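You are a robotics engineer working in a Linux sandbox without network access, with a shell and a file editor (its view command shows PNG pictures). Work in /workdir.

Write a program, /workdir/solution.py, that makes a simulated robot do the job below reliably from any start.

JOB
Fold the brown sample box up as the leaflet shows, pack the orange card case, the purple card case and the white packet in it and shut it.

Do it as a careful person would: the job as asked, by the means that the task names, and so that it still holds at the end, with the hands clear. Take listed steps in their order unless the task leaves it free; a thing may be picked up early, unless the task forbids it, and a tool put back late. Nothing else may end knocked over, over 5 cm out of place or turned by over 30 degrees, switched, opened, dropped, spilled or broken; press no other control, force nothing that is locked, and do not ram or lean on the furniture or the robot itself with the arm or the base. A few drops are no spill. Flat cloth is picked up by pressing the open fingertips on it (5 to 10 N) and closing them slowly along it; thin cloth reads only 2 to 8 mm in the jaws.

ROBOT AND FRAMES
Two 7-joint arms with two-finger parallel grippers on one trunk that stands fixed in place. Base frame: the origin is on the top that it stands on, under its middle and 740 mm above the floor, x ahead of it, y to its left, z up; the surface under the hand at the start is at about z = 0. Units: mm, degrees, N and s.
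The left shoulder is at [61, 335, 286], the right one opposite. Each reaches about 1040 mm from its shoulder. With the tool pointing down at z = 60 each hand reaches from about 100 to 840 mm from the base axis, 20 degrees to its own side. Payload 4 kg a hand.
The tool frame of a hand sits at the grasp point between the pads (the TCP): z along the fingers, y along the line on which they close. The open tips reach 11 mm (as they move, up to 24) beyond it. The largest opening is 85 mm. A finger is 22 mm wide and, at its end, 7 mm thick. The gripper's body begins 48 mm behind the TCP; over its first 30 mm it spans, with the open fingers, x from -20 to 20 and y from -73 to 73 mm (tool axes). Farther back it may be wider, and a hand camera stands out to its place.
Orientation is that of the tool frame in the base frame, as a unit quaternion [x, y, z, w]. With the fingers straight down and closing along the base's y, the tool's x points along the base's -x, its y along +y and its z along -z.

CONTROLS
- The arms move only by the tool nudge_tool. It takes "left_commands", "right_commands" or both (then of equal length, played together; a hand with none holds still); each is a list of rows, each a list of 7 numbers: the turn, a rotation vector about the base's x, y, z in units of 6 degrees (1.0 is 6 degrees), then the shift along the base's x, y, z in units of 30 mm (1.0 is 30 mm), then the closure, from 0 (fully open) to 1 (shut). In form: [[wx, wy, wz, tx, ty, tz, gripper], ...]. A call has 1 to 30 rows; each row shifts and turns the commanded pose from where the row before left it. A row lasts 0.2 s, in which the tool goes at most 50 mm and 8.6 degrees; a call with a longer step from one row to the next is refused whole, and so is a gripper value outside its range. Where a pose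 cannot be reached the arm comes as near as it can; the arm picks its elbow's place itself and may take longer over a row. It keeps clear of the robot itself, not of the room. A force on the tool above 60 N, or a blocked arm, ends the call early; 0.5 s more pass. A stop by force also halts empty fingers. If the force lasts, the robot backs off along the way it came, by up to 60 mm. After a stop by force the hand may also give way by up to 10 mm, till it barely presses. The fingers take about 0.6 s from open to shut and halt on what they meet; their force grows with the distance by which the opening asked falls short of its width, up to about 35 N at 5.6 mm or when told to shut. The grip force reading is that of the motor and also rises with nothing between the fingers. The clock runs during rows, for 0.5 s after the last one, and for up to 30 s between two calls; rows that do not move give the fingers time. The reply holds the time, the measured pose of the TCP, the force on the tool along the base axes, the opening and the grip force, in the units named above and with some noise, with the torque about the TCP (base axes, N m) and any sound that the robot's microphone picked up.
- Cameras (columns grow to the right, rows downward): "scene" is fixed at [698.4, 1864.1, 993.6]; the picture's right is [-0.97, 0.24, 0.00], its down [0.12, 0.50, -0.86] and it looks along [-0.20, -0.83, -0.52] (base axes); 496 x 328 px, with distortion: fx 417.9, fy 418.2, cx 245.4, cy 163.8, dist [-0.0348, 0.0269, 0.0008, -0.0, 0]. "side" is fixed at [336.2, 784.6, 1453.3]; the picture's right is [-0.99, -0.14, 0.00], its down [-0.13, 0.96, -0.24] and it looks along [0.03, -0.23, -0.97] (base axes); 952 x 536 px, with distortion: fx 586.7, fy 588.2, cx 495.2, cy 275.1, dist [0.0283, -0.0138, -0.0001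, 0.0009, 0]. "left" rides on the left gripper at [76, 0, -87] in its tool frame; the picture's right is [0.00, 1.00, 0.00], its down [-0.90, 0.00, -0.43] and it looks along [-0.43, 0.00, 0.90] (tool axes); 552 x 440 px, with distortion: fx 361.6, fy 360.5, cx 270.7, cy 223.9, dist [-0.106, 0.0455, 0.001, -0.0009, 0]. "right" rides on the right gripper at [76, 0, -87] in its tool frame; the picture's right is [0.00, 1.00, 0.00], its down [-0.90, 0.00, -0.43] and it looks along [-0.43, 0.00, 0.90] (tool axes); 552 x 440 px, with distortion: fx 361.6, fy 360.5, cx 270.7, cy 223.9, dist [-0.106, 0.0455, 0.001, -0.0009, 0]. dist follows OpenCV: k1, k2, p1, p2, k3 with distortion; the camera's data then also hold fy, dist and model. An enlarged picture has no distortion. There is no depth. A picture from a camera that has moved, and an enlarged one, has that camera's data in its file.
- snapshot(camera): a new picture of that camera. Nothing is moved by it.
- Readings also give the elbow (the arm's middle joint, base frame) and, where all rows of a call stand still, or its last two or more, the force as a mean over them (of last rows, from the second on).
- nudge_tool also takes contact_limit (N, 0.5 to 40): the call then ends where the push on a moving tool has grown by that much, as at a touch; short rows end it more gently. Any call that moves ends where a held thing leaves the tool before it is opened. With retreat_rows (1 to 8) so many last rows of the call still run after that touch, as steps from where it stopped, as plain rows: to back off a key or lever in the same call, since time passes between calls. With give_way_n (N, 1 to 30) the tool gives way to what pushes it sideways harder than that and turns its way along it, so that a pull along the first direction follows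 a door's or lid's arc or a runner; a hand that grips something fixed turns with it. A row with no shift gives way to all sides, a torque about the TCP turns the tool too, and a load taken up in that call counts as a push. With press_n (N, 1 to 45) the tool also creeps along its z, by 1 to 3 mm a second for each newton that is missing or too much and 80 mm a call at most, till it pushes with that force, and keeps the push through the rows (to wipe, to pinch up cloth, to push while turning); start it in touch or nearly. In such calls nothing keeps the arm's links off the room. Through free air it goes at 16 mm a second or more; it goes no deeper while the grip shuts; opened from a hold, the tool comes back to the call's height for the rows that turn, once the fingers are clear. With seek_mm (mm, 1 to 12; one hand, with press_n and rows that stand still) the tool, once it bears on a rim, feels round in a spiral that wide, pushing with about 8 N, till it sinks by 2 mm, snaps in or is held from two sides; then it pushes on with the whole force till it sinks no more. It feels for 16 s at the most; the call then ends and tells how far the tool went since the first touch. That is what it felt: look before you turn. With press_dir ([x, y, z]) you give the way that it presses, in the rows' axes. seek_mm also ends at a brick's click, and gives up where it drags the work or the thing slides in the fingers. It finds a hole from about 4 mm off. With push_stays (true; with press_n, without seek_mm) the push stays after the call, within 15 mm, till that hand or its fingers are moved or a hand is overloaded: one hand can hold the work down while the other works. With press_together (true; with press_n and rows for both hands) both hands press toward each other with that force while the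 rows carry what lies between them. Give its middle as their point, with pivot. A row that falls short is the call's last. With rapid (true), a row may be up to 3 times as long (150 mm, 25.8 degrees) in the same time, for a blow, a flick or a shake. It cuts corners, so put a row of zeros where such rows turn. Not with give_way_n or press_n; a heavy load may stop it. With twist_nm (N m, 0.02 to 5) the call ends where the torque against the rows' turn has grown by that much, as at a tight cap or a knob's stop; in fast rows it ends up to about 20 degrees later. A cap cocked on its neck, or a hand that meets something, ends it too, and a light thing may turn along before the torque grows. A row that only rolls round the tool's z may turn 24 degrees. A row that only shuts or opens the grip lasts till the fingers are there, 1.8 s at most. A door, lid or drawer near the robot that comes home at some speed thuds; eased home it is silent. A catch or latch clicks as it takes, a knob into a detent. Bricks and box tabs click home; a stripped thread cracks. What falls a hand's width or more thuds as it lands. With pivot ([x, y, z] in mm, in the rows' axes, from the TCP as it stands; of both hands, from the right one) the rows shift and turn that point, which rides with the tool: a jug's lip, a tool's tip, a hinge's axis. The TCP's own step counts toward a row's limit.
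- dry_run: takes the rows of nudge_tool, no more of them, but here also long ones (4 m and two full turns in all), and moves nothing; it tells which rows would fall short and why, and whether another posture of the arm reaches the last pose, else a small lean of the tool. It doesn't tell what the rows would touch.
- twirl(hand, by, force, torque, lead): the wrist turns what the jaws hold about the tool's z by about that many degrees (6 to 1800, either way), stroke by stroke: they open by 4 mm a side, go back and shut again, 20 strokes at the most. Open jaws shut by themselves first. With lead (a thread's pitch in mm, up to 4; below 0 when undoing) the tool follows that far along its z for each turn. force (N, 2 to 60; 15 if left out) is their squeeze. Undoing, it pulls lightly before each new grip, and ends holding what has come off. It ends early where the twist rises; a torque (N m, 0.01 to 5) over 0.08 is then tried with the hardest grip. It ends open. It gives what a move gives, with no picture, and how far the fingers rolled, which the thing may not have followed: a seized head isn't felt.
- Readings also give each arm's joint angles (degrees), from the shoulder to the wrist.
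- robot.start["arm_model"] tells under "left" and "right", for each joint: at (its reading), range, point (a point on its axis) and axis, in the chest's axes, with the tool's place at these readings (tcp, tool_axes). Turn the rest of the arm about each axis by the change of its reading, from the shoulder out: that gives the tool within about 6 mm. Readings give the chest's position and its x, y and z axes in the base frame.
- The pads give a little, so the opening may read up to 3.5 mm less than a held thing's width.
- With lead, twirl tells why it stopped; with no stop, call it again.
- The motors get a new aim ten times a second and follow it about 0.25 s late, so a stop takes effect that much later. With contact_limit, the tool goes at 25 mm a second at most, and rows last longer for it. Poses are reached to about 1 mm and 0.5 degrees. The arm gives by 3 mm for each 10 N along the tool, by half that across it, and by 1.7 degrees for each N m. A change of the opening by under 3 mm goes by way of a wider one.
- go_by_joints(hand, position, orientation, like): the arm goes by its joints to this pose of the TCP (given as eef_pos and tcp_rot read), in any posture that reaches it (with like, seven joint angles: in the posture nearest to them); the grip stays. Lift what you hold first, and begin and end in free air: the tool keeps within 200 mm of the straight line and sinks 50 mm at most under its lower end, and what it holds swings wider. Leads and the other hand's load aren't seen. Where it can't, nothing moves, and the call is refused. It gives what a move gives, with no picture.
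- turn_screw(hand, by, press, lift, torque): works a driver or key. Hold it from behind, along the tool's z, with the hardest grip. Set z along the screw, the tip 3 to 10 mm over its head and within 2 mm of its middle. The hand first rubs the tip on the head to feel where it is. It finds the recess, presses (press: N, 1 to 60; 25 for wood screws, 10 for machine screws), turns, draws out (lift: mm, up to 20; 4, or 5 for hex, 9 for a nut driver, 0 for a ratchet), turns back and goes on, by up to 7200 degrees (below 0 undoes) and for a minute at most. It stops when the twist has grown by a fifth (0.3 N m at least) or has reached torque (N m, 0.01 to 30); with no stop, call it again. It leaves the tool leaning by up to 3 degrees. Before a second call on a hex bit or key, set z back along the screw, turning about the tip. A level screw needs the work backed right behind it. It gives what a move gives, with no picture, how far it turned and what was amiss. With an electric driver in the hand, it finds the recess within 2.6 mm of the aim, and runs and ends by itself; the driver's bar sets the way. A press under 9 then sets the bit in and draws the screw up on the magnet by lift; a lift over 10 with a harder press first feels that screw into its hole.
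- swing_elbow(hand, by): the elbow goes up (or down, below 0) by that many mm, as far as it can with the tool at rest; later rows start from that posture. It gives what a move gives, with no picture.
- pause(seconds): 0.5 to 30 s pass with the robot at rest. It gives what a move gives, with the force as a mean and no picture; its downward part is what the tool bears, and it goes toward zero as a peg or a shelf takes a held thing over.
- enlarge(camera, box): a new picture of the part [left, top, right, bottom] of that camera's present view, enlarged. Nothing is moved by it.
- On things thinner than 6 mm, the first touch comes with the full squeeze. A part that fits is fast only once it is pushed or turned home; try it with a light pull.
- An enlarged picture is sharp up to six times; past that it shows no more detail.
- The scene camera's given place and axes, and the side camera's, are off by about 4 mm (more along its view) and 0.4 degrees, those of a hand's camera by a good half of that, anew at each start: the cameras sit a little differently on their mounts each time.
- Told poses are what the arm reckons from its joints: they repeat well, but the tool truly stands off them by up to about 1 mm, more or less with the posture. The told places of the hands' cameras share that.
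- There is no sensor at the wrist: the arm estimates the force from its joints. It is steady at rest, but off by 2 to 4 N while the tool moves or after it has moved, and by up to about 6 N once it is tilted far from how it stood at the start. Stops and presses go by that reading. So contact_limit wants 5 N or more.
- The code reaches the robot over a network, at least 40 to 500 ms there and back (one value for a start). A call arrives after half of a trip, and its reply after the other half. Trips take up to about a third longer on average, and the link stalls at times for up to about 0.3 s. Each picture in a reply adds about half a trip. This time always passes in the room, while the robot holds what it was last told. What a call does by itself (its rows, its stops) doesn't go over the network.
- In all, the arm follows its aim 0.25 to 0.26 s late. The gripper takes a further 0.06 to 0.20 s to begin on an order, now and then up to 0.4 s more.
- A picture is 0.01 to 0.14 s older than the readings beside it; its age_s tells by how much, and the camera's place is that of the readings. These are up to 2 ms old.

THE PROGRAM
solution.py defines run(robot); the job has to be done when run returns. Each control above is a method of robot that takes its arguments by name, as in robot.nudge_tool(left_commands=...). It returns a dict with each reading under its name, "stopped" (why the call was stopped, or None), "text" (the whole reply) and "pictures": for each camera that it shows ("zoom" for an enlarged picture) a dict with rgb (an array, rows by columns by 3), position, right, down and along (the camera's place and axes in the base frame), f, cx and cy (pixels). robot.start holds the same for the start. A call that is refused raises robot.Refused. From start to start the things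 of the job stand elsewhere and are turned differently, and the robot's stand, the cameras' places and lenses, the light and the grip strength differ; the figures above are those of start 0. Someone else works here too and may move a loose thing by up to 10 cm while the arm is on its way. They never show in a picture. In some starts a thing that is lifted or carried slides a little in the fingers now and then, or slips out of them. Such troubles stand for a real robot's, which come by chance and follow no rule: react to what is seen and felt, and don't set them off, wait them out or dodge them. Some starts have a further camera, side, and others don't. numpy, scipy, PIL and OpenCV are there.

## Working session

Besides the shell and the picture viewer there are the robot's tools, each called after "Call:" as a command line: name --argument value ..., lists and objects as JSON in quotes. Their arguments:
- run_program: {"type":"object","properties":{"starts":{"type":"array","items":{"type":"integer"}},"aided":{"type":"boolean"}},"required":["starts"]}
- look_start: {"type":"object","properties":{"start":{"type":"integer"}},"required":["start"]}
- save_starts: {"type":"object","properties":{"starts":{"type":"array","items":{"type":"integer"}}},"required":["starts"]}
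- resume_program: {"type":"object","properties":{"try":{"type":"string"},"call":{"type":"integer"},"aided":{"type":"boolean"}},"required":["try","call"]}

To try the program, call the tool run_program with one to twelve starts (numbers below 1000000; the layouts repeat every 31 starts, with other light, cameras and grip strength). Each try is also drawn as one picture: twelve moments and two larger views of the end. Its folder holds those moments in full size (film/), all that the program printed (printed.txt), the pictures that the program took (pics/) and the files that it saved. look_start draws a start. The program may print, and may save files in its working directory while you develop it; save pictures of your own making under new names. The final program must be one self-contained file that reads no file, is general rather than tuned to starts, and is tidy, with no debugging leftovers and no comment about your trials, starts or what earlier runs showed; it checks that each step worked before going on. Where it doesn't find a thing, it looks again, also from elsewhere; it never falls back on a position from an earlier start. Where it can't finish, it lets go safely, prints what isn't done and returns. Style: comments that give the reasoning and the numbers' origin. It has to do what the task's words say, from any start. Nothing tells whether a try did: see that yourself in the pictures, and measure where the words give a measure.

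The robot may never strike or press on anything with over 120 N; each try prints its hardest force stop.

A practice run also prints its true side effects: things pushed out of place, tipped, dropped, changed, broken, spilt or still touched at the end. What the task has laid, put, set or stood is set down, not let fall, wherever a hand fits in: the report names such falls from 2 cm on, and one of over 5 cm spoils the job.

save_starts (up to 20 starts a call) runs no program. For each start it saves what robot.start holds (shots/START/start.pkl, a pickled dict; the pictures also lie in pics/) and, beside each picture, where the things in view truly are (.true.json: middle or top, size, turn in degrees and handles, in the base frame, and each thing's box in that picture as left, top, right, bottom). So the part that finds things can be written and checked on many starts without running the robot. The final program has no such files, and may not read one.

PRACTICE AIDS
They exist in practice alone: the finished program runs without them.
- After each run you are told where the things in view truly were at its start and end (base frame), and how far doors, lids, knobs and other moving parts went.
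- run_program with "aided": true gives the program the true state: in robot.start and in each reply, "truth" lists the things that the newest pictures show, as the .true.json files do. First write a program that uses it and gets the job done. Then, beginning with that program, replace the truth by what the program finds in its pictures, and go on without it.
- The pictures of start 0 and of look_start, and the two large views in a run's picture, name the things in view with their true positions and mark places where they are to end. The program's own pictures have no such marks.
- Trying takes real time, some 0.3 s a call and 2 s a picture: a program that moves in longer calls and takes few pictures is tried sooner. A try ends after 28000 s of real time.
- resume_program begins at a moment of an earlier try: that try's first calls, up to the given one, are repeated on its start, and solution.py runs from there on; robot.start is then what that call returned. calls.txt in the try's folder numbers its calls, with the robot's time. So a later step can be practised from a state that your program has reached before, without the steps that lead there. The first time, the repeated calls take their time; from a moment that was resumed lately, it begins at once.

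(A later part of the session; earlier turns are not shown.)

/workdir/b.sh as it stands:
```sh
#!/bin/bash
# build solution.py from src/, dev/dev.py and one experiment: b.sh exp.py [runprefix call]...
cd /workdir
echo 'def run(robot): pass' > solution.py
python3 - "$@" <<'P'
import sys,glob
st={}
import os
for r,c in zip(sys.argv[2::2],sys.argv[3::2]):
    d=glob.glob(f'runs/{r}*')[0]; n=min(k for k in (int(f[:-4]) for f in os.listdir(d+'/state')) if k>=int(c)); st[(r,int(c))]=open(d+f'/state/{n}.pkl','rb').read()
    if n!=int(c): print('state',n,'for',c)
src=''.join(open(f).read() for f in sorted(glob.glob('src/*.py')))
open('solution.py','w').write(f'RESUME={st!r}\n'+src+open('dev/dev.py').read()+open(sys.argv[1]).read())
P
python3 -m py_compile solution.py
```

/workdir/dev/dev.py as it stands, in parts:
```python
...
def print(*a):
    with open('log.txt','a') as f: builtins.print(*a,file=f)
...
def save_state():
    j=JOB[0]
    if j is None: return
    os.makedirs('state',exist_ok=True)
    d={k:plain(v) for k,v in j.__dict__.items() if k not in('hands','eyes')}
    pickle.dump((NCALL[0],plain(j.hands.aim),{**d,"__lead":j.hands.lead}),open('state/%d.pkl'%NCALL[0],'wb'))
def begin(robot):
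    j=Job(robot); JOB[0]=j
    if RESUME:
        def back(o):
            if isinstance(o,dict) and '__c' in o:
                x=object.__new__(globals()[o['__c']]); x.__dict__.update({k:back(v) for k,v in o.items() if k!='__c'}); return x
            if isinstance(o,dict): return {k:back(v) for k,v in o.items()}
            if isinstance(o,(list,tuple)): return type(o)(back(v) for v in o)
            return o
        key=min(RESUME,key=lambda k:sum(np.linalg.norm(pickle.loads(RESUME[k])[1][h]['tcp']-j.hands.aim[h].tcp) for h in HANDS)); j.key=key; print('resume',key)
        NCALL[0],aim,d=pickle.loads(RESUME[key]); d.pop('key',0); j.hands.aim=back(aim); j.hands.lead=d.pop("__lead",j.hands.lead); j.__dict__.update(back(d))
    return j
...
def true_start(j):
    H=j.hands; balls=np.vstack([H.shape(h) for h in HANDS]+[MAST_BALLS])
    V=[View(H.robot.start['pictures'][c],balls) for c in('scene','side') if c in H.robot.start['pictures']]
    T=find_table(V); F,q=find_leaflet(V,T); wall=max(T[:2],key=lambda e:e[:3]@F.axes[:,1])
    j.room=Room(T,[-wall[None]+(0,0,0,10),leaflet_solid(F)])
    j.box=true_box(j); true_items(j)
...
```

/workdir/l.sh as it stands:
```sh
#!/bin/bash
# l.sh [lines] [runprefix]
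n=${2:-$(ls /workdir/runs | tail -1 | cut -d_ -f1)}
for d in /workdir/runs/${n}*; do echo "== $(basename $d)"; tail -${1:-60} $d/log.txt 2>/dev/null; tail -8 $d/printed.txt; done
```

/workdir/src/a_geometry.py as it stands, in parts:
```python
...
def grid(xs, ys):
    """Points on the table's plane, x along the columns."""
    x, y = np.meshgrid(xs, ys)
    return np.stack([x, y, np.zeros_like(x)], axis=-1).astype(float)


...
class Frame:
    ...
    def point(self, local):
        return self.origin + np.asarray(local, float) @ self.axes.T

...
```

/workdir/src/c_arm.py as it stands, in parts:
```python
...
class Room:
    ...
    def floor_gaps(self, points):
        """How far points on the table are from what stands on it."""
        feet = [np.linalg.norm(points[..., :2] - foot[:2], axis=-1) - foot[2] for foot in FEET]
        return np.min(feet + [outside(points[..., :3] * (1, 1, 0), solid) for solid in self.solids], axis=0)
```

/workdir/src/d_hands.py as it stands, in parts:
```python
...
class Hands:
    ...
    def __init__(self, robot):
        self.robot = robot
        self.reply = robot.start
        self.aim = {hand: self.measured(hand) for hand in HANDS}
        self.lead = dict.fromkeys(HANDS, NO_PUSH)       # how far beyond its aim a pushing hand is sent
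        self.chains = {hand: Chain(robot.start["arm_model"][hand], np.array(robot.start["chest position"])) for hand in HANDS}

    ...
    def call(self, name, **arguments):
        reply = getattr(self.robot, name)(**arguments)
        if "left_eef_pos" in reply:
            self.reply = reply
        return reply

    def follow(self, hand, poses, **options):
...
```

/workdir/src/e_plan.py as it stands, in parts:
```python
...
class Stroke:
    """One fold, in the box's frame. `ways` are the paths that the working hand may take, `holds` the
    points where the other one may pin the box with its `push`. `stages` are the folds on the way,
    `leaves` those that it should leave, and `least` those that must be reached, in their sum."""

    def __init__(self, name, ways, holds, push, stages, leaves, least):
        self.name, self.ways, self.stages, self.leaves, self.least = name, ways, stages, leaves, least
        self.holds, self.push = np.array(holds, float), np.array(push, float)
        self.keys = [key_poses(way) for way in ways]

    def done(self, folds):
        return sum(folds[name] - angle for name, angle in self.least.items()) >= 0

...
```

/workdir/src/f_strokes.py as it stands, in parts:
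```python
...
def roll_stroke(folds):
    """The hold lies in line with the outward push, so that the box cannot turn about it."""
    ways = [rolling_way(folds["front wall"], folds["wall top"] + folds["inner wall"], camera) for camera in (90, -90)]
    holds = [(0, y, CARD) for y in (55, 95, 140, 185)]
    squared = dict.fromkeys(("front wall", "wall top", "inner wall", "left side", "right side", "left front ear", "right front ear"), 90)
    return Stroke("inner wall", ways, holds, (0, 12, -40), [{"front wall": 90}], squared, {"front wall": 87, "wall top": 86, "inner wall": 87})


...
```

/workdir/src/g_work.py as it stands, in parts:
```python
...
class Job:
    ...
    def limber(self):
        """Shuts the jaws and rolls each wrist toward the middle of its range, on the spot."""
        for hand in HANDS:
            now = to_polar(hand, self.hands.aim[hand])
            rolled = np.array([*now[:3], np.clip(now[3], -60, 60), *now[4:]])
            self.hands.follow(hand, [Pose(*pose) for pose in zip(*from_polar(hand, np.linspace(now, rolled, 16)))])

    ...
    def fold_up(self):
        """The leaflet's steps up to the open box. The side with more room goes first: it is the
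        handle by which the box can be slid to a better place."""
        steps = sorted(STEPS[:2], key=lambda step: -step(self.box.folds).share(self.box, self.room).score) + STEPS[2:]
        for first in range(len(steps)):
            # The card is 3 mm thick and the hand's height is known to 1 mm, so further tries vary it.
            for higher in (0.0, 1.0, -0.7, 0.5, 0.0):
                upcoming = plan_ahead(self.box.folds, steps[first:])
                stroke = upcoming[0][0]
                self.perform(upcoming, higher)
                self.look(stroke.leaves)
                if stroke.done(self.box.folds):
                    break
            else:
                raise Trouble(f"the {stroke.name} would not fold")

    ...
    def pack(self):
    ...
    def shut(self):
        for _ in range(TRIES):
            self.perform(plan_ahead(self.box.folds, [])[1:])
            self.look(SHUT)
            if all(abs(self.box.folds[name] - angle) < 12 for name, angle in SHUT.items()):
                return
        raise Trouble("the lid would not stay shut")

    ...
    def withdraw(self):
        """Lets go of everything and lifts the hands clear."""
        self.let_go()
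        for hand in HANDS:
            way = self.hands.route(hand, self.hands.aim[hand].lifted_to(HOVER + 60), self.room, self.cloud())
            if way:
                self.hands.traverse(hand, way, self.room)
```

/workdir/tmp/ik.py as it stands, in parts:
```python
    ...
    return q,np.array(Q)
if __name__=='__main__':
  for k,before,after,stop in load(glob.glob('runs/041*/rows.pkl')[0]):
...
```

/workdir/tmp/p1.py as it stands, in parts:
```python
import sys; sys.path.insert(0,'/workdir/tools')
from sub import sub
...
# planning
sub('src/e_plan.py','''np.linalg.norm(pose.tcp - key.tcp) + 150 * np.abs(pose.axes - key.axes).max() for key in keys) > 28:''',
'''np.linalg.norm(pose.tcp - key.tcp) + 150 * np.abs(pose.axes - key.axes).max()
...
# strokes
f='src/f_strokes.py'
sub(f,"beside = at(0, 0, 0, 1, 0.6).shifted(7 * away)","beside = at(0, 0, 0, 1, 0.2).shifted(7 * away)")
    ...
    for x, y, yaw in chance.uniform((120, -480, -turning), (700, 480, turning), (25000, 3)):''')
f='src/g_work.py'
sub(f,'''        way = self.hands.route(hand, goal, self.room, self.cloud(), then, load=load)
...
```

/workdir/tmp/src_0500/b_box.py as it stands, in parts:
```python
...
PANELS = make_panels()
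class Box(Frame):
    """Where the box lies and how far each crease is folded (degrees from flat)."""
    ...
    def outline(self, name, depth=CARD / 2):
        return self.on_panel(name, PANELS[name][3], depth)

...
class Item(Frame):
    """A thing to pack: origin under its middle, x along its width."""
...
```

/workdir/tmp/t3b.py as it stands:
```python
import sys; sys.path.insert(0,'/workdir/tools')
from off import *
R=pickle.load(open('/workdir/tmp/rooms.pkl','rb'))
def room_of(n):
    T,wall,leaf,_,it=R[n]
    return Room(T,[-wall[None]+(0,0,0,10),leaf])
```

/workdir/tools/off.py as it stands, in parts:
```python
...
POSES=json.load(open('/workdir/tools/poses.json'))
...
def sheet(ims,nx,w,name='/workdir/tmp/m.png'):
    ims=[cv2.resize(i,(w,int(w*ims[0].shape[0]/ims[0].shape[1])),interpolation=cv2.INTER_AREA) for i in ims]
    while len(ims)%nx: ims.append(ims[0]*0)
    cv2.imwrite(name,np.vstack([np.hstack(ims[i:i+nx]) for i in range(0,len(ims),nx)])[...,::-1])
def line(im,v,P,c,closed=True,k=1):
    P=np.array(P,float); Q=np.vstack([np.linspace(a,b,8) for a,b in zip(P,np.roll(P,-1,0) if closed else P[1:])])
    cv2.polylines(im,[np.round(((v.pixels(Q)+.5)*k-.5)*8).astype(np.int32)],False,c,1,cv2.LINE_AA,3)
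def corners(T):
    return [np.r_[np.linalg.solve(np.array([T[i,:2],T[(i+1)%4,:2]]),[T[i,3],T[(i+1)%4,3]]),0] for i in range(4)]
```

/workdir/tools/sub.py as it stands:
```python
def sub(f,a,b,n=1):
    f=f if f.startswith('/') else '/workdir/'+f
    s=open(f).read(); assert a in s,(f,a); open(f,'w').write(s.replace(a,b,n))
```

```bash
cd /workdir && cat > tmp/p2.py <<'E'
import sys; sys.path.insert(0,'/workdir/tools')
from sub import sub
sub('src/d_hands.py','''        self.chains = {''','''        self.clicks = 0
        self.chains = {''')
sub('src/d_hands.py','''            self.reply = reply
''','''            self.reply = reply
        self.clicks += sum(line.count("click") for line in reply["text"].splitlines() if line.startswith("heard"))
''')
sub('src/e_plan.py','''`least` those that must be reached, in their sum."""''','''`least` those that must be reached, in their sum.
    `clicks` is the number of tabs that must have been heard to go home."""''')
sub('src/e_plan.py','''stages, leaves, least):''','''stages, leaves, least, clicks=0):''')
sub('src/e_plan.py','''        self.holds, self.push = np.array(holds, float), np.array(push, float)
''','''        self.holds, self.push, self.clicks = np.array(holds, float), np.array(push, float), clicks
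''')
sub('src/e_plan.py','''    def done(self, folds):
        return sum(folds[name] - angle for name, angle in self.least.items()) >= 0''','''    def done(self, folds, clicks):
        return sum(folds[name] - angle for name, angle in self.least.items()) >= 0 and clicks >= self.clicks''')
sub('src/f_strokes.py','''{"front wall": 87, "wall top": 86, "inner wall": 87})''','''{"front wall": 80}, clicks=2)''')
sub('src/g_work.py','stroke.done(self.box.folds)','stroke.done(self.box.folds, self.hands.clicks)')
sub('dev/dev.py','''"__lead":j.hands.lead}''','''"__lead":j.hands.lead,"__clicks":j.hands.clicks}''')
sub('dev/dev.py','''j.hands.lead=d.pop("__lead",j.hands.lead);''','''j.hands.lead=d.pop("__lead",j.hands.lead); j.hands.clicks=d.pop("__clicks",0);''')
E
python3 tmp/p2.py; sleep 200; cat tmp/t5a.txt
```

```text
0 [0. 0.] |move [453. 340.] -115 r (13s) park park 22 21 16 23 |move [335. 254.] -59 l (9s) park 28 18 |move [337. 402.] -170 l (15s) 15 14 29 34 12 19 |move [404. 326.] 130 l (3s) 30 [30] [30] [5] 24 (41s)
1 [0. 0.] |move [311. 427.] -139 r (6s) park park 16 |move [370. 337.] -17 l (12s) park park 20 18 23 23 |move [299. 273.] -13 r (5s) 26 |move [398. 431.] -74 l (12s) park 28 22 |move [304. 433.] -149 l (10s) 23 31 31 20 |move [361. 346.] 143 l (13s) park 30 [30] [30] [30] 25 (60s)
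2 [2. 0.] NO PLACE 2 |move [457. 364.] 96 l (10s) park park 17 31 34 |move [335. 326.] -23 l (8s) park 29 NO PLACE 0 |move [470. 419.] -46 l (14s) park park 26 25 |move [317. 452.] -144 l (5s) 14 22 33 |move [311. 422.] 173 l (9s) 28 |move [412. 342.] 121 l (21s) park park 30 [11] [30] [17] 18 (76s)
6 [4. 0.] NO PLACE 4 |move [429. 392.] 109 l (9s) park park 12 31 33 |move [356. 348.] 18 l (9s) 26 NO PLACE 0 |move [460. 408.] -48 l (11s) park park 26 26 |move [317. 452.] -146 l (4s) 14 23 32 |move [380. 350.] 141 l (7s) park 29 21 [30] [30] [3] 21 (50s)
```

```bash
cd /workdir/tmp && cat t5a.txt | tail -n +5; cat > t9.py <<'E'
from t3b import *
def draw(n,boxes,items=(),pts=(),size=600):
    room=room_of(n); im=np.full((size,size,3),255,np.uint8); k=size/1800
    def px(P): P=np.atleast_2d(P); return np.round(np.c_[size/2-P[:,1]*k,size*.68-P[:,0]*k]).astype(np.int32)
    cv2.polylines(im,[px(np.array(corners(room.table[[0,2,1,3]])))],True,(0,0,255),1)
    G=grid(np.arange(-700,1300,8),np.arange(-900,900,8)).reshape(-1,3)
    for p in px(G[room.floor_gaps(G)<0]):
        if 0<=p[0]<size and 0<=p[1]<size: im[p[1],p[0]]=(90,90,90)
    for B,c in boxes:
        for name in PANELS: cv2.polylines(im,[px(B.outline(name))],True,c,1)
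    for it in items: cv2.polylines(im,[px(it.point(np.array([(-.5,-.5,0),(.5,-.5,0),(.5,.5,0),(-.5,.5,0)])*it.size))],True,(160,0,160),1)
    for P,c in pts: cv2.circle(im,tuple(px(P)[0]),2,c,-1)
    cv2.putText(im,str(n),(5,20),0,.7,(0,0,0),2)
    return im
if __name__=='__main__':
    sheet([draw(n,[(Box(*POSES[str(n)]),(200,120,0))],[Item(k,*c,y) for k,(c,y) in R[n][4].items()]) for n in map(int,sys.argv[1:])],3,500)
E
timeout 100 python3 t9.py 2 6 7 12 16 1
```

```text
(no output)
```

View /workdir/tmp/m.png

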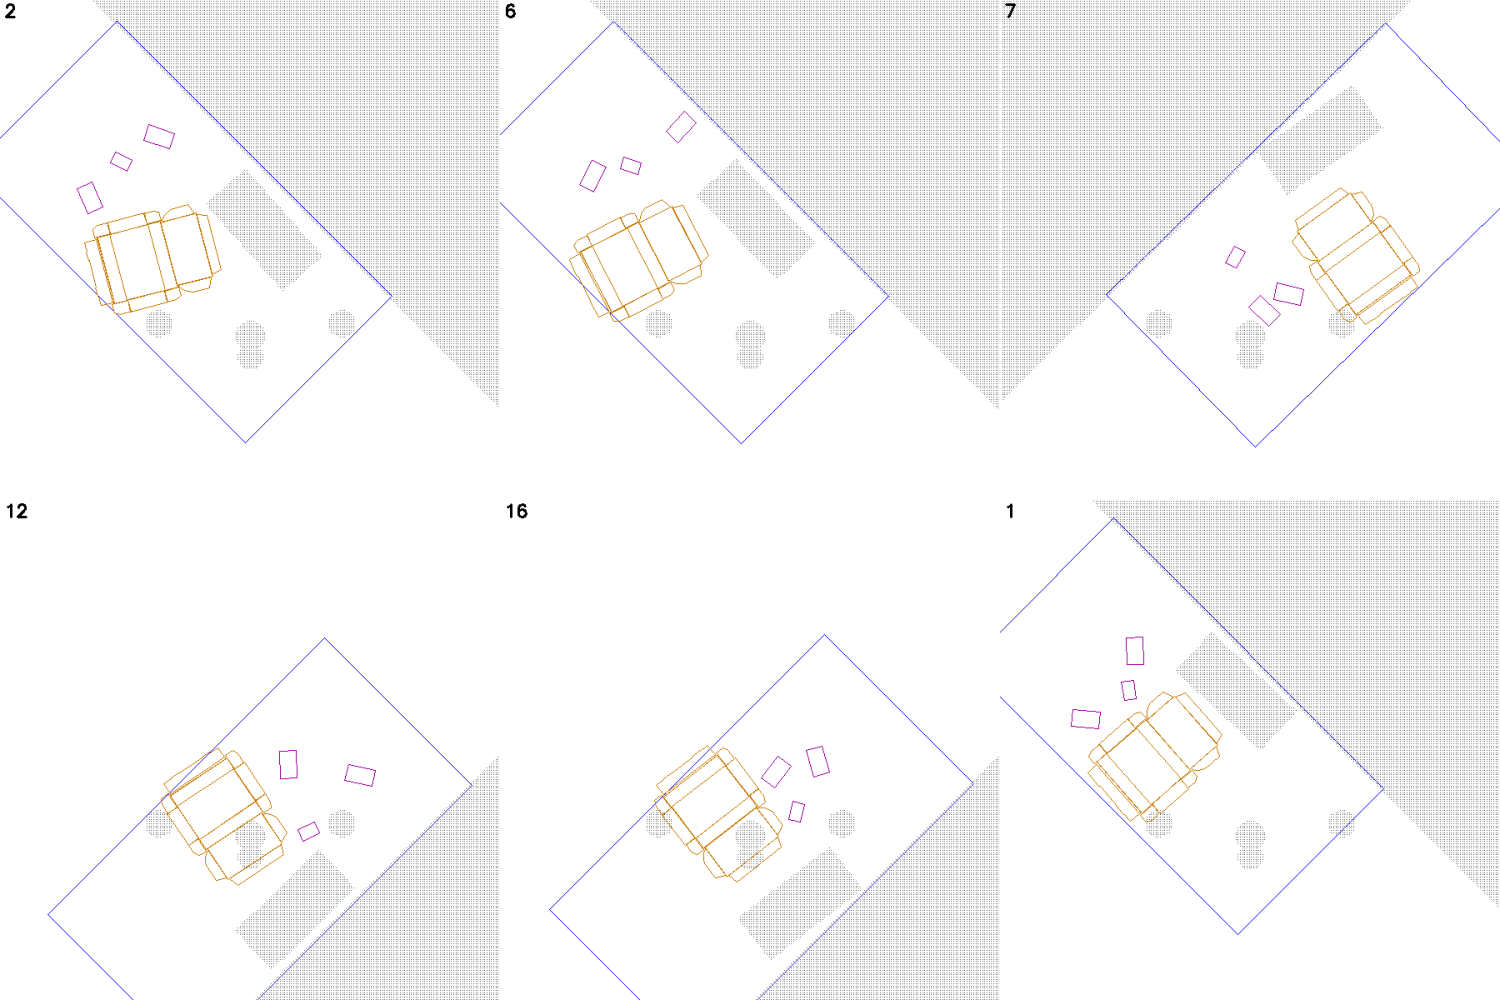

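```bash
cd /workdir && cat tmp/t5a.txt | tail -n +5; ps aux | grep t5.py | head -3
```

```text
7 [0. 0.] |move [ 332. -417.] -54 l (8s) 31 18 |move [ 356. -250.] -156 l (32s) park 29 30 30 23 29 |move [ 317. -446.] -34 l (33s) 17 16 32 24 30 |move [ 404. -331.] 23 l (8s) 30 [-3] [-7] [30] 27 (83s)
agent     7508  0.0  0.0   7696  3212 ?        S    06:10   0:00 timeout 1500 python3 t5.py 0 1 2 6 7 12 16 26 3 13
agent     7614  0.0  0.0   4320  2624 ?        S    06:15   0:00 grep t5.py
```

```bash
cd /workdir && pkill -f t5.py; cat tmp/t5a.txt | tail -n +6; cat > dev/f2.py <<'E'
LIMIT=1500
Job.look=quick_look
def main(robot):
    j=begin(robot); true_start(j); j.limber(); t0=time.time()
    try:
        j.fold_up(); j.pack(); j.shut(); print('DONE')
    finally:
        print('cpu',time.process_time(),'wall',time.time()-t0); j.withdraw()
E
./b.sh dev/f2.py; (for i in $(seq 40); do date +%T; ps -eo pcpu,time,cmd --sort=-pcpu | head -4 | cut -c1-120; sleep 45; done > tmp/ps.txt 2>&1 &)
```

```text
(no output)
```

Call:
run_program --starts '[26,0,7,3]' --aided true

```text
start 26: the program ran to its end; ended at 356 s after 118 calls; force stops 0; side effects: none; picture: runs/065_start26/film.png
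truly, at the start (base frame, mm): brown sample box middle [218.0, 77.0, 2.0], turned 172.0 degrees; orange card case middle [474.0, -4.0, 9.0], turned -36.0 degrees; brown sample box inside top [218.0, 75.0, 3.0], turned 172.0 degrees; purple card case middle [364.0, -264.0, 9.0], turned -152.0 degrees; white packet middle [483.0, -217.0, 10.0], turned -101.0 degrees; brown sample box left front ear middle [374.0, 152.0, 2.0], turned to -0.0 degrees (shut 90.0, open 0.0); brown sample box left side middle [361.0, 56.0, 2.0], turned to 0.0 degrees (shut 90.0, open 0.0); brown sample box left back ear middle [347.0, -36.0, 2.0], turned to 0.0 degrees (shut 90.0, open 0.0); brown sample box front wall middle [231.0, 170.0, 2.0], turned to -0.0 degrees (shut 90.0, open 0.0); brown sample box wall top middle [235.0, 196.0, 2.0], turned to -0.0 degrees (shut 90.0, open 0.0); brown sample box inner wall middle [239.0, 221.0, 2.0], turned to -0.0 degrees (shut 90.0, open 0.0); brown sample box left lid wing middle [324.0, -127.0, 2.0], turned to 0.0 degrees (shut 90.0, open 0.0); brown sample box back wall middle [204.0, -16.0, 2.0], turned to -0.0 degrees (shut 90.0, open 0.0); brown sample box lid flap middle [179.0, -188.0, 2.0], turned to 0.0 degrees (shut 90.0, open 0.0); brown sample box lid middle [191.0, -104.0, 2.0], turned to -0.0 degrees (shut 90.0, open 0.0); brown sample box right front ear middle [89.0, 194.0, 2.0], turned to -0.0 degrees (shut 90.0, open 0.0)
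truly, at the end (base frame, mm): brown sample box middle [365.0, -28.0, 2.0], turned 162.0 degrees; orange card case middle [705.0, -236.0, 9.0], turned -66.0 degrees; brown sample box inside top [364.0, -29.0, 3.0], turned 162.0 degrees; purple card case middle [356.0, -480.0, 9.0], turned 169.0 degrees; white packet middle [564.0, -445.0, 10.0], turned -129.0 degrees; brown sample box inner wall middle [394.0, 62.0, 52.0], turned to 51.7 degrees (shut 90.0, open 0.0); brown sample box wall top middle [398.0, 75.0, 33.0], turned to 41.2 degrees (shut 90.0, open 0.0); brown sample box front wall middle [392.0, 57.0, 15.0], turned to 37.8 degrees (shut 90.0, open 0.0); brown sample box lid middle [308.0, -202.0, 2.0], turned to 0.4 degrees (shut 90.0, open 0.0); brown sample box left front ear middle [479.0, 11.0, 28.0], turned to 82.3 degrees (shut 90.0, open 0.0); brown sample box right front ear middle [296.0, 71.0, 27.0], turned to 81.3 degrees (shut 90.0, open 0.0); brown sample box lid flap middle [282.0, -283.0, 2.0], turned to 0.1 degrees (shut 90.0, open 0.0); brown sample box back wall middle [336.0, -118.0, 2.0], turned to -0.5 degrees (shut 90.0, open 0.0); brown sample box left side middle [484.0, -66.0, 24.0], turned to 81.1 degrees (shut 90.0, open 0.0); brown sample box right side middle [247.0, 11.0, 24.0], turned to 82.9 degrees (shut 90.0, open 0.0); brown sample box left lid wing middle [435.0, -246.0, 2.0], turned to 0.3 degrees (shut 90.0, open 0.0)
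truly, parts that move: brown sample box left front ear turns from 90 (shut) to 0 (open) degrees: -0 at the start, -31.3 to 116.5 on the way, 82.3 at the end; brown sample box left side turns from 90 (shut) to 0 (open) degrees: 0 at the start, 0 to 148.5 on the way, 81.1 at the end; brown sample box left back ear turns from 90 (shut) to 0 (open) degrees: 0 at the start, -31.2 to 0.4 on the way, -26.3 at the end; brown sample box front wall turns from 90 (shut) to 0 (open) degrees: -0 at the start, -0 to 88.2 on the way, 37.8 at the end; brown sample box wall top turns from 90 (shut) to 0 (open) degrees: -0 at the start, -0 to 71.5 on the way, 41.2 at the end; brown sample box inner wall turns from 90 (shut) to 0 (open) degrees: -0 at the start, -0 to 91.4 on the way, 51.7 at the end; brown sample box left lid wing turns from 90 (shut) to 0 (open) degrees: 0 at the start, 0 to 0.3 on the way, 0.3 at the end; brown sample box back wall turns from 90 (shut) to 0 (open) degrees: -0 at the start, -1.2 to 0.2 on the way, -0.5 at the end

start 0: the program ran to its end; ended at 319 s after 100 calls; force stops 0; side effects: none; picture: runs/065_start0/film.png
truly, at the start (base frame, mm): brown sample box middle [246.0, 448.0, 2.0], turned -115.0 degrees; orange card case middle [462.0, 703.0, 9.0], turned 139.0 degrees; brown sample box inside top [247.0, 447.0, 3.0], turned -115.0 degrees; purple card case middle [647.0, 402.0, 9.0], turned -30.0 degrees; white packet middle [598.0, 247.0, 10.0], turned -86.0 degrees; leaflet middle [349.0, -71.0, 133.0], turned -148.0 degrees; brown sample box left lid wing middle [471.0, 492.0, 2.0], turned to 0.0 degrees (shut 90.0, open 0.0); brown sample box lid middle [412.0, 371.0, 2.0], turned to -0.0 degrees (shut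 90.0, open 0.0); brown sample box left back ear middle [391.0, 540.0, 2.0], turned to 0.0 degrees (shut 90.0, open 0.0); brown sample box back wall middle [331.0, 409.0, 2.0], turned to -0.0 degrees (shut 90.0, open 0.0); brown sample box lid flap middle [489.0, 336.0, 2.0], turned to 0.0 degrees (shut 90.0, open 0.0); brown sample box left side middle [306.0, 579.0, 2.0], turned to 0.0 degrees (shut 90.0, open 0.0); brown sample box right lid wing middle [358.0, 248.0, 2.0], turned to 0.0 degrees (shut 90.0, open 0.0); brown sample box right back ear middle [270.0, 278.0, 2.0], turned to 0.0 degrees (shut 90.0, open 0.0); brown sample box left front ear middle [218.0, 619.0, 2.0], turned to -0.0 degrees (shut 90.0, open 0.0); brown sample box front wall middle [160.0, 488.0, 2.0], turned to -0.0 degrees (shut 90.0, open 0.0)
truly, at the end (base frame, mm): brown sample box middle [375.0, 295.0, 2.0], turned 13.0 degrees; orange card case middle [462.0, 703.0, 9.0], turned 139.0 degrees; brown sample box inside top [375.0, 297.0, 3.0], turned 13.0 degrees; purple card case middle [705.0, 534.0, 9.0], turned -19.0 degrees; white packet middle [180.0, 45.0, 10.0], turned -112.0 degrees; brown sample box inner wall middle [400.0, 188.0, 62.0], turned to 1.2 degrees (shut 90.0, open 0.0); brown sample box wall top middle [399.0, 195.0, 38.0], turned to 26.1 degrees (shut 90.0, open 0.0); brown sample box front wall middle [395.0, 210.0, 18.0], turned to 47.2 degrees (shut 90.0, open 0.0); brown sample box right side middle [497.0, 324.0, 24.0], turned to 81.4 degrees (shut 90.0, open 0.0); brown sample box left front ear middle [297.0, 203.0, 28.0], turned to 81.9 degrees (shut 90.0, open 0.0); brown sample box right back ear middle [491.0, 413.0, 21.0], turned to -36.2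 degrees (shut 90.0, open 0.0); brown sample box right front ear middle [486.0, 247.0, 28.0], turned to 81.4 degrees (shut 90.0, open 0.0); brown sample box back wall middle [354.0, 387.0, 2.0], turned to 0.1 degrees (shut 90.0, open 0.0); brown sample box left side middle [254.0, 267.0, 24.0], turned to 81.2 degrees (shut 90.0, open 0.0); brown sample box right lid wing middle [464.0, 507.0, 2.0], turned to 0.2 degrees (shut 90.0, open 0.0); brown sample box lid middle [334.0, 474.0, 2.0], turned to -0.1 degrees (shut 90.0, open 0.0)
truly, parts that move: brown sample box left lid wing turns from 90 (shut) to 0 (open) degrees: 0 at the start, 0 to 0.3 on the way, 0.3 at the end; brown sample box lid turns from 90 (shut) to 0 (open) degrees: -0 at the start, -0.2 to 0.1 on the way, -0.1 at the end; brown sample box left back ear turns from 90 (shut) to 0 (open) degrees: 0 at the start, -47.8 to 0.4 on the way, -36 at the end; brown sample box back wall turns from 90 (shut) to 0 (open) degrees: -0 at the start, -0.1 to 0.2 on the way, 0.1 at the end; brown sample box lid flap turns from 90 (shut) to 0 (open) degrees: 0 at the start, 0 to 0 on the way, -0 at the end; brown sample box left side turns from 90 (shut) to 0 (open) degrees: 0 at the start, 0 to 153.2 on the way, 81.2 at the end; brown sample box right lid wing turns from 90 (shut) to 0 (open) degrees: 0 at the start, 0 to 0.2 on the way, 0.2 at the end; brown sample box right back ear turns from 90 (shut) to 0 (open) degrees: 0 at the start, -55.4 to 0.3 on the way, -36.2 at the end

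start 7: the program ran to its end; ended at 87 s after 18 calls; force stops 0; side effects: none; picture: runs/065_start7/film.png
truly, at the start (base frame, mm): brown sample box middle [259.0, -411.0, 2.0], turned -54.0 degrees; orange card case middle [107.0, -51.0, 9.0], turned -44.0 degrees; brown sample box inside top [261.0, -410.0, 3.0], turned -54.0 degrees; purple card case middle [166.0, -138.0, 9.0], turned -13.0 degrees; white packet middle [299.0, 54.0, 10.0], turned -118.0 degrees; brown sample box right back ear middle [420.0, -472.0, 2.0], turned to 0.0 degrees (shut 90.0, open 0.0); brown sample box right side middle [344.0, -528.0, 2.0], turned to 0.0 degrees (shut 90.0, open 0.0); brown sample box right lid wing middle [489.0, -410.0, 2.0], turned to 0.0 degrees (shut 90.0, open 0.0); brown sample box left lid wing middle [331.0, -193.0, 2.0], turned to 0.0 degrees (shut 90.0, open 0.0); brown sample box right front ear middle [266.0, -584.0, 2.0], turned to -0.0 degrees (shut 90.0, open 0.0); brown sample box back wall middle [336.0, -356.0, 2.0], turned to -0.0 degrees (shut 90.0, open 0.0); brown sample box left back ear middle [250.0, -239.0, 2.0], turned to 0.0 degrees (shut 90.0, open 0.0); brown sample box lid flap middle [476.0, -253.0, 2.0], turned to 0.0 degrees (shut 90.0, open 0.0); brown sample box lid middle [408.0, -303.0, 2.0], turned to -0.0 degrees (shut 90.0, open 0.0); brown sample box front wall middle [183.0, -466.0, 2.0], turned to -0.0 degrees (shut 90.0, open 0.0); leaflet middle [720.0, -263.0, 133.0], turned -55.0 degrees
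truly, at the end (base frame, mm): brown sample box middle [311.0, -415.0, 2.0], turned -56.0 degrees; orange card case middle [107.0, -51.0, 9.0], turned -44.0 degrees; brown sample box inside top [312.0, -414.0, 3.0], turned -56.0 degrees; purple card case middle [166.0, -138.0, 9.0], turned -13.0 degrees; white packet middle [299.0, 54.0, 10.0], turned -118.0 degrees; brown sample box left side middle [241.0, -313.0, 24.0], turned to 86.0 degrees (shut 90.0, open 0.0); brown sample box left back ear middle [306.0, -250.0, 23.0], turned to -36.7 degrees (shut 90.0, open 0.0); brown sample box left front ear middle [156.0, -350.0, 23.0], turned to -36.7 degrees (shut 90.0, open 0.0); brown sample box right side middle [392.0, -534.0, 2.0], turned to 0.3 degrees (shut 90.0, open 0.0); brown sample box back wall middle [388.0, -361.0, 2.0], turned to -0.0 degrees (shut 90.0, open 0.0); brown sample box right back ear middle [469.0, -480.0, 2.0], turned to 0.3 degrees (shut 90.0, open 0.0); brown sample box front wall middle [233.0, -468.0, 2.0], turned to 0.1 degrees (shut 90.0, open 0.0); brown sample box right front ear middle [312.0, -588.0, 2.0], turned to 0.3 degrees (shut 90.0, open 0.0); brown sample box wall top middle [212.0, -482.0, 2.0], turned to -0.0 degrees (shut 90.0, open 0.0); brown sample box inner wall middle [191.0, -497.0, 2.0], turned to -0.0 degrees (shut 90.0, open 0.0); brown sample box lid middle [462.0, -311.0, 2.0], turned to 0.0 degrees (shut 90.0, open 0.0)
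truly, parts that move: brown sample box right back ear turns from 90 (shut) to 0 (open) degrees: 0 at the start, 0 to 0.3 on the way, 0.3 at the end; brown sample box right side turns from 90 (shut) to 0 (open) degrees: 0 at the start, 0 to 0.3 on the way, 0.3 at the end; brown sample box right lid wing turns from 90 (shut) to 0 (open) degrees: 0 at the start, 0 to 0 on the way, 0 at the end; brown sample box left lid wing turns from 90 (shut) to 0 (open) degrees: 0 at the start, 0 to 0 on the way, 0 at the end; brown sample box right front ear turns from 90 (shut) to 0 (open) degrees: -0 at the start, -0 to 0.3 on the way, 0.3 at the end; brown sample box back wall turns from 90 (shut) to 0 (open) degrees: -0 at the start, -0 to 0.1 on the way, -0 at the end; brown sample box left back ear turns from 90 (shut) to 0 (open) degrees: 0 at the start, -52.2 to 0.5 on the way, -36.7 at the end; brown sample box lid flap turns from 90 (shut) to 0 (open) degrees: 0 at the start, 0 to 0 on the way, 0 at the end

start 3: the program ran to its end; ended at 590 s after 191 calls; force stops 0; side effects: none; picture: runs/065_start3/film.png
truly, at the start (base frame, mm): brown sample box middle [197.0, -139.0, 2.0], turned 168.0 degrees; orange card case middle [466.0, -113.0, 9.0], turned 131.0 degrees; brown sample box inside top [197.0, -141.0, 3.0], turned 168.0 degrees; purple card case middle [458.0, -284.0, 9.0], turned -84.0 degrees; white packet middle [272.0, -491.0, 10.0], turned 158.0 degrees; brown sample box left front ear middle [358.0, -74.0, 2.0], turned to -0.0 degrees (shut 90.0, open 0.0); brown sample box left side middle [339.0, -169.0, 2.0], turned to 0.0 degrees (shut 90.0, open 0.0); brown sample box left lid wing middle [290.0, -349.0, 2.0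], turned to 0.0 degrees (shut 90.0, open 0.0); brown sample box inner wall middle [228.0, 3.0, 2.0], turned to -0.0 degrees (shut 90.0, open 0.0); brown sample box wall top middle [222.0, -21.0, 2.0], turned to -0.0 degrees (shut 90.0, open 0.0)
truly, at the end (base frame, mm): brown sample box middle [284.0, -237.0, 2.0], turned -68.0 degrees; orange card case middle [671.0, -339.0, 9.0], turned 102.0 degrees; brown sample box inside top [285.0, -236.0, 3.0], turned -68.0 degrees; purple card case middle [635.0, -480.0, 9.0], turned -105.0 degrees; white packet middle [250.0, -585.0, 10.0], turned 142.0 degrees; brown sample box lid flap middle [530.0, -138.0, 33.0], turned to -0.0 degrees (shut 90.0, open 0.0); brown sample box lid middle [452.0, -169.0, 19.0], turned to 0.0 degrees (shut 90.0, open 0.0); brown sample box back wall middle [371.0, -202.0, 5.0], turned to 9.1 degrees (shut 90.0, open 0.0); brown sample box right back ear middle [386.0, -300.0, 24.0], turned to 83.2 degrees (shut 90.0, open 0.0); brown sample box right lid wing middle [497.0, -278.0, 36.0], turned to 87.1 degrees (shut 90.0, open 0.0); brown sample box left back ear middle [316.0, -120.0, 24.0], turned to 78.7 degrees (shut 90.0, open 0.0); brown sample box left lid wing middle [409.0, -60.0, 36.0], turned to 87.9 degrees (shut 90.0, open 0.0); brown sample box right side middle [329.0, -350.0, 24.0], turned to 89.0 degrees (shut 90.0, open 0.0); brown sample box wall top middle [220.0, -263.0, 47.0], turned to 78.3 degrees (shut 90.0, open 0.0); brown sample box inner wall middle [224.0, -261.0, 26.0], turned to 100.6 degrees (shut 90.0, open 0.0); brown sample box left side middle [238.0, -124.0, 24.0], turned to 89.9 degrees (shut 90.0, open 0.0)
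truly, parts that move: brown sample box left front ear turns from 90 (shut) to 0 (open) degrees: -0 at the start, -44.7 to 143.7 on the way, 89.6 at the end; brown sample box left side turns from 90 (shut) to 0 (open) degrees: 0 at the start, 0 to 152.3 on the way, 89.9 at the end; brown sample box left lid wing turns from 90 (shut) to 0 (open) degrees: 0 at the start, 0 to 87.9 on the way, 87.9 at the end; brown sample box inner wall turns from 90 (shut) to 0 (open) degrees: -0 at the start, -0 to 105.3 on the way, 100.6 at the end; brown sample box wall top turns from 90 (shut) to 0 (open) degrees: -0 at the start, -0 to 86.5 on the way, 78.3 at the end; brown sample box left back ear turns from 90 (shut) to 0 (open) degrees: 0 at the start, -44.6 to 135.6 on the way, 78.7 at the end; brown sample box front wall turns from 90 (shut) to 0 (open) degrees: -0 at the start, -0 to 89.7 on the way, 89.5 at the end; brown sample box back wall turns from 90 (shut) to 0 (open) degrees: -0 at the start, -0.3 to 9.1 on the way, 9.1 at the end
```

```bash
cd /workdir; head -20 tmp/ps.txt; ./l.sh 100 | cut -c1-170
```

```text
06:16:06
%CPU     TIME CMD
 0.2 00:01:43 /process_api --firecracker-init --addr 0.0.0.0:2024 --max-ws-buffer-size 32768 --block-local-connections -
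 0.2 00:01:32 [kdamond.0]
06:16:51
%CPU     TIME CMD
06:17:36
%CPU     TIME CMD
06:18:21
%CPU     TIME CMD
== 065_start0
[2] == left side
[2] -- slide to [475, 329] y-115 by right at [70, 35, 3]
[2] -- carry purple card case by left from [647, 402, 0] to [705, 535, 0] y-19 z[0.0, 0.0, -1.0]
[10] -- carry white packet by left from [598, 247, 0] to [285, 115, 0] y-121 z[0.0, -0.26, -0.97]
[10]    make way right
[20]    make way left
[26] look t=80 d[17.4, -92.0] 15.5 box [384.4, 351.2] y-99.2 
[29]    plan 16 worker left cam -172 hold [55, 0, 3] z[0.0, 0.0, -1.0] cpu 14
[32] look t=109 d[0.0, 0.0] 0.0 box [384.4, 351.2] y-99.2 LS=86 LFE=-36 LBE=-36
[32] == right side
[33]    make way right
[39]    plan 25 worker right cam -172 hold [-55, 0, 6] z[0.21, -0.12, -0.97] cpu 0
[42] look t=142 d[0.2, 0.0] 0.1 box [384.4, 351.0] y-99.1 
[42] == right side
[44]    plan 33 worker right cam -172 hold [-55, 0, 6] z[0.21, -0.12, -0.97] cpu 0
[47] look t=165 d[0.0, -0.2] 0.2 box [384.2, 351.0] y-99.0 
[47] == right side
[49]    plan 33 worker right cam -172 hold [-55, 0, 6] z[0.21, -0.12, -0.97] cpu 0
[52] look t=186 d[-0.1, 0.6] 0.0 box [384.8, 351.0] y-99.0 RS=86 RFE=-37 RBE=-37
[52] == left front ear
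[52] -- slide to [376, 294] y15 by left at [122, 0, 16]
[52] -- carry white packet by right from [285, 115, 0] to [180, 45, 0] y-112 z[0.0, 0.26, -0.97]
[77]    plan 32 worker right cam 45 hold [60, 95, 6] z[-0.2, -0.13, -0.97] cpu 11
[79] look t=256 d[0.0, 0.0] -0.0 box [377.0, 293.6] y14.5 LS=81 LFE=82
[79] == right front ear
[85]    plan 34 worker left cam -45 hold [-70, -25, 3] z[0.0, 0.0, -1.0] cpu 0
[87] look t=275 d[0.0, 0.0] 0.0 box [376.8, 293.6] y14.5 RS=81 RFE=81
[87] == front wall
[91]    plan 27 worker right cam -5 hold [70, 35, 6] z[-0.21, -0.11, -0.97] cpu 0
[93] look t=296 d[-0.4, 0.9] -0.5 box [376.2, 294.4] y14.1 
[93] == front wall
[95]    plan 36 worker right cam -5 hold [70, 35, 6] z[-0.21, -0.12, -0.97] cpu 0
[97] look t=311 d[-0.6, 1.4] -0.8 box [375.4, 295.4] y13.1 FW=47 WT=26
[97] == inner wall
[97] -- slide to [322, 271] y-21 by right at [-122, 0, 16]
[98]    make way left
cpu 37.879927346 wall 283.81046319007874
ion.py", line 1290, in prepare
    self.settle(upcoming)
    ~~~~~~~~~~~^^^^^^^^^^
  File "solution.py", line 1446, in settle
    self.slide(found[0], *found[1])
    ~~~~~~~~~~^^^^^^^^^^^^^^^^^^^^^
  File "solution.py", line 1755, in g
    r=f(j,*a,**k)
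  File "solution.py", line 1464, in slide
    self.travel(hand, ready(planned).lifted_to(HOVER), [grip.placed(place) for place in places[::4] + [target]])
    ~~~~~~~~~~~^^^^^^^^^^^^^^^^^^^^^^^^^^^^^^^^^^^^^^^^^^^^^^^^^^^^^^^^^^^^^^^^^^^^^^^^^^^^^^^^^^^^^^^^^^^^^^^^^
  File "solution.py", line 1221, in travel
    self.make_way(OTHER[hand], hand, goal, then)
    ~~~~~~~~~~~~~^^^^^^^^^^^^^^^^^^^^^^^^^^^^^^^
  File "solution.py", line 1755, in g
    r=f(j,*a,**k)
  File "solution.py", line 1249, in make_way
    raise Trouble(f"no place to take the {hand} hand out of the way")
<run_path>.Trouble: no place to take the left hand out of the way

== 065_start26
[2] == left side
[2] -- slide to [422, -81] y172 by right at [0, -35, 3]
[2] -- carry orange card case by right from [474, -4, 0] to [705, -235, 0] y-66 z[0.0, 0.0, -1.0]
[2]    make way left
[12] -- carry purple card case by right from [364, -264, 0] to [355, -480, 0] y-191 z[0.0, 0.5, -0.87]
[20] -- carry white packet by right from [483, -217, 0] to [565, -445, 0] y-129 z[0.0, 0.0, -1.0]
[33] look t=106 d[66.6, -44.6] -8.6 box [363.0, -27.4] y163.0 
[38]    plan 34 worker right cam -95 hold [55, 25, 3] z[0.0, 0.0, -1.0] cpu 101
[41] look t=137 d[-0.6, -0.2] 0.1 box [363.6, -27.4] y163.1 LS=83 LFE=-26 LBE=-26
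[41] == right side
[42]    make way right
[44]    make way left
[48]    plan 13 worker right cam -85 hold [-55, 0, 3] z[0.0, 0.0, -1.0] cpu 1
[51] look t=174 d[0.4, 0.1] 0.1 box [363.4, -27.4] y163.1 RS=82 RFE=-35 RBE=-35
[51] == left front ear
[52]    make way right
[58]    plan 35 worker right cam -135 hold [60, 95, 3] z[0.0, 0.0, -1.0] cpu 0
[60] look t=200 d[0.0, 0.0] 0.0 box [363.0, -27.4] y163.0 LS=78 LFE=82
[60] == right front ear
[61]    make way right
[67]    plan 23 worker right cam -45 hold [0, -25, 8] z[0.28, 0.38, -0.88] cpu 1
[69] look t=225 d[0.0, 0.0] 0.0 box [363.0, -27.4] y163.0 RFE=81
[69] == front wall
[73]    plan 30 worker left cam -175 hold [70, 35, 6] z[-0.21, 0.12, -0.97] cpu 0
[75] look t=245 d[-0.4, 0.5] -0.3 box [363.2, -28.0] y162.7 FW=47 WT=26 LS=80
[75] == inner wall
[80]    plan 31 worker left cam 90 hold [0, 185, 6] z[0.24, 0.03, -0.97] cpu 0
[85] look t=275 d[-1.6, -3.6] -0.3 box [365.9, -25.0] y162.2 FW=46 WT=46 IW=56 LS=90 RS=85
[85] == inner wall
[87]    plan 39 worker left cam 90 hold [0, 185, 6] z[0.24, 0.03, -0.97] cpu 0
[92] look t=293 d[-0.2, 0.6] -0.2 box [365.9, -25.9] y162.0 FW=38 WT=41 IW=51
[92] == inner wall
[95]    plan 39 worker left cam 90 hold [0, 185, 6] z[0.24, 0.04, -0.97] cpu 0
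[100] look t=314 d[0.0, 0.0] 0.0 box [366.0, -26.0] y162.1 WT=46 IW=56 RS=90
[100] == inner wall
[103]    plan 39 worker left cam 90 hold [0, 185, 6] z[0.24, 0.03, -0.97] cpu 0
[108] look t=332 d[0.0, 0.0] 0.0 box [366.0, -26.0] y162.1 
[108] == inner wall
[110]    plan 39 worker left cam 90 hold [0, 185, 6] z[0.24, 0.03, -0.97] cpu 0
[115] look t=351 d[-0.1, 0.3] 0.0 box [366.0, -26.7] y162.2 WT=41 IW=52
cpu 112.216830382 wall 417.31283736228943
Traceback (most recent call last):
  File "solution.py", line 1781, in run
    try: main(robot)
         ~~~~^^^^^^^
  File "solution.py", line 1798, in main
    j.fold_up(); j.pack(); j.shut(); print('DONE')
    ~~~~~~~~~^^
  File "solution.py", line 1354, in fold_up
    raise Trouble(f"the {stroke.name} would not fold")
<run_path>.Trouble: the inner wall would not fold

== 065_start3
[2] == right side
[2] -- slide to [334, -149] y168 by left at [0, -35, 3]
[2] -- carry orange card case by right from [466, -113, 0] to [600, -270, 0] y109 z[0.0, 0.0, -1.0]
[2]    make way left
[12] -- carry purple card case by right from [458, -284, 0] to [565, -410, 0] y-100 z[0.0, -0.26, -0.97]
[20] -- carry white packet by right from [272, -491, 0] to [285, -550, 0] y151 z[0.0, 0.5, -0.87]
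[33] look t=99 d[61.2, 7.1] -4.1 box [272.2, -143.2] y164.1 
[33] -- slide to [392, -210] y164 by left at [0, -35, 3]
[33] -- carry orange card case by right from [600, -269, 0] to [670, -340, 0] y102 z[0.0, 0.0, -1.0]
[41] -- carry purple card case by right from [565, -409, 0] to [600, -445, 0] y-102 z[0.0, 0.0, -1.0]
[49] -- carry white packet by right from [285, -549, 0] to [250, -585, 0] y142 z[0.0, 0.5, -0.87]
[64] look t=182 d[47.1, -12.9] -4.7 box [350.0, -185.0] y159.4 
[64]    make way left
[70]    plan 29 worker left cam 85 hold [-55, 0, 6] z[0.33, -0.33, -0.88] cpu 66
[73] look t=213 d[0.0, 0.0] 0.0 box [349.6, -185.0] y159.2 RS=81 RFE=-34 RBE=-34
[73] == left side
[77]    plan 33 worker right cam 172 hold [55, -25, 3] z[0.0, 0.0, -1.0] cpu 0
[80] look t=241 d[0.0, 1.1] -0.4 box [349.2, -186.0] y158.8 LS=86 LFE=-36 LBE=-36
[80] == left front ear
[80] -- slide to [384, -195] y173 by left at [122, 0, 16]
[80] -- carry purple card case by right from [599, -444, 0] to [635, -480, 0] y-105 z[0.0, 0.0, -1.0]
[97]    plan 35 worker right cam -135 hold [70, 0, 3] z[0.0, 0.0, -1.0] cpu 55
[99] look t=310 d[0.0, 0.0] 0.0 box [384.8, -196.2] y172.7 LS=81 LFE=82 RS=84
[99] == right front ear
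[100]    make way left
[104]    plan 32 worker left cam 90 hold [-70, -25, 3] z[0.0, 0.0, -1.0] cpu 0
[106] look t=328 d[0.0, 0.0] 0.0 box [384.8, -196.2] y172.7 RS=80 RFE=82
[106] == front wall
[111]    plan 31 worker left cam -175 hold [-70, 35, 5] z[0.11, -0.22, -0.97] cpu 0
[113] look t=351 d[0.3, 0.6] 0.5 box [384.4, -196.8] y173.1 FW=47 WT=26
[113] == inner wall
[119]    plan 31 worker left cam 90 hold [0, 185, 6] z[0.2, -0.14, -0.97] cpu 0
   TEXT 122 heard: click, click
[124] look t=380 d[-0.6, -0.7] -0.3 box [385.0, -196.0] y172.9 FW=89 WT=86 IW=93 LS=90 LFE=90 RS=90 RFE=90
[124] == left back ear
[128]    plan 29 worker right cam 180 hold [70, 25, 3] z[0.0, 0.0, -1.0] cpu 0
[130] look t=399 d[0.0, 0.0] 0.0 box [385.2, -197.8] y172.7 LBE=79
[130] == right back ear
[135]    plan 27 worker left cam 90 hold [-60, 160, 11] z[-0.27, -0.58, -0.77] cpu 0
[137] look t=418 d[0.0, 0.0] 0.0 box [385.2, -197.8] y172.7 RBE=84
[137] == back wall
[138]    make way right
[143]    plan 27 worker right cam -90 hold [45, 102, 6] z[0.05, 0.24, -0.97] cpu 0
[145] look t=441 d[0.5, 0.3] 0.3 box [384.7, -198.0] y173.0 TILT6 WT=78 BW=6
[145] == left lid wing
[145] -- slide to [284, -236] y-68 by left at [-122, -30, 16]
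[146]    make way right
[157]    plan 34 worker left cam 85 hold [55, 220, 3] z[0.0, 0.0, -1.0] cpu 9
[159] look t=492 d[0.0, 0.0] 0.0 box [283.7, -236.8] y-68.0 TILT8 BW=8 LW=88
[159] == right lid wing
[160]    make way right
[164]    plan 34 worker right cam 85 hold [-55, 220, 3] z[0.0, 0.0, -1.0] cpu 0
[166] look t=516 d[0.0, 0.0] 0.0 box [283.7, -236.8] y-68.0 TILT9 RW=87
[166] == lid flap
[170]    plan 27 worker left cam -5 hold [15, 132, 8] z[-0.47, -0.0, -0.88] cpu 0
[172] look t=537 d[0.0, 0.0] 0.0 box [283.7, -236.8] y-68.0 TILT9 
[172] == lid flap
[174]    plan 35 worker left cam -5 hold [15, 132, 8] z[-0.47, -0.0, -0.88] cpu 0
[176] look t=549 d[0.0, 0.0] 0.0 box [283.7, -236.8] y-68.0 TILT9 
[176] == lid flap
[178]    plan 35 worker left cam -5 hold [15, 132, 8] z[-0.47, -0.0, -0.88] cpu 0
[180] look t=561 d[0.0, 0.0] 0.0 box [283.7, -236.8] y-68.0 TILT9 
[180] == lid flap
[182]    plan 35 worker left cam -5 hold [15, 132, 8] z[-0.47, -0.0, -0.88] cpu 0
[184] look t=573 d[0.0, 0.0] 0.0 box [283.7, -236.8] y-68.0 TILT9 
[184] == lid flap
[186]    plan 35 worker left cam -5 hold [15, 132, 8] z[-0.47, -0.0, -0.88] cpu 0
[188] look t=585 d[0.0, 0.0] 0.0 box [283.7, -236.8] y-68.0 TILT9 
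cpu 141.802586296 wall 548.3247253894806
Traceback (most recent call last):
  File "solution.py", line 1781, in run
    try: main(robot)
         ~~~~^^^^^^^
  File "solution.py", line 1798, in main
    j.fold_up(); j.pack(); j.shut(); print('DONE')
    ~~~~~~~~~^^
  File "solution.py", line 1354, in fold_up
    raise Trouble(f"the {stroke.name} would not fold")
<run_path>.Trouble: the lid flap would not fold

== 065_start7
[2] == left side
[2] -- slide to [332, -417] y-54 by left at [-70, 35, 3]
[7] look t=33 d[-13.7, -15.1] -1.9 box [311.4, -415.2] y-55.8 
[12]    plan 29 worker left cam 8 hold [55, 25, 6] z[-0.27, 0.39, -0.88] cpu 10
[15] look t=63 d[0.1, -0.3] 0.1 box [311.2, -415.4] y-55.7 LS=86 LFE=-37 LBE=-37
[15] == right side
[15] -- slide to [302, -67] y14 by left at [-122, 0, 16]
cpu 32.145144292 wall 83.95308756828308
8, in main
    j.fold_up(); j.pack(); j.shut(); print('DONE')
    ~~~~~~~~~^^
  File "solution.py", line 1349, in fold_up
    self.perform(upcoming, higher)
    ~~~~~~~~~~~~^^^^^^^^^^^^^^^^^^
  File "solution.py", line 1320, in perform
    plan = self.prepare(upcoming)
  File "solution.py", line 1755, in g
    r=f(j,*a,**k)
  File "solution.py", line 1290, in prepare
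    self.settle(upcoming)
    ~~~~~~~~~~~^^^^^^^^^^
  File "solution.py", line 1446, in settle
    self.slide(found[0], *found[1])
    ~~~~~~~~~~^^^^^^^^^^^^^^^^^^^^^
  File "solution.py", line 1755, in g
    r=f(j,*a,**k)
  File "solution.py", line 1454, in slide
    self.clear_away(item.name, places[::3] + [target])
    ~~~~~~~~~~~~~~~^^^^^^^^^^^^^^^^^^^^^^^^^^^^^^^^^^^
  File "solution.py", line 1406, in clear_away
    raise Trouble(f"no free spot for the {name}")
<run_path>.Trouble: no free spot for the orange card case
```

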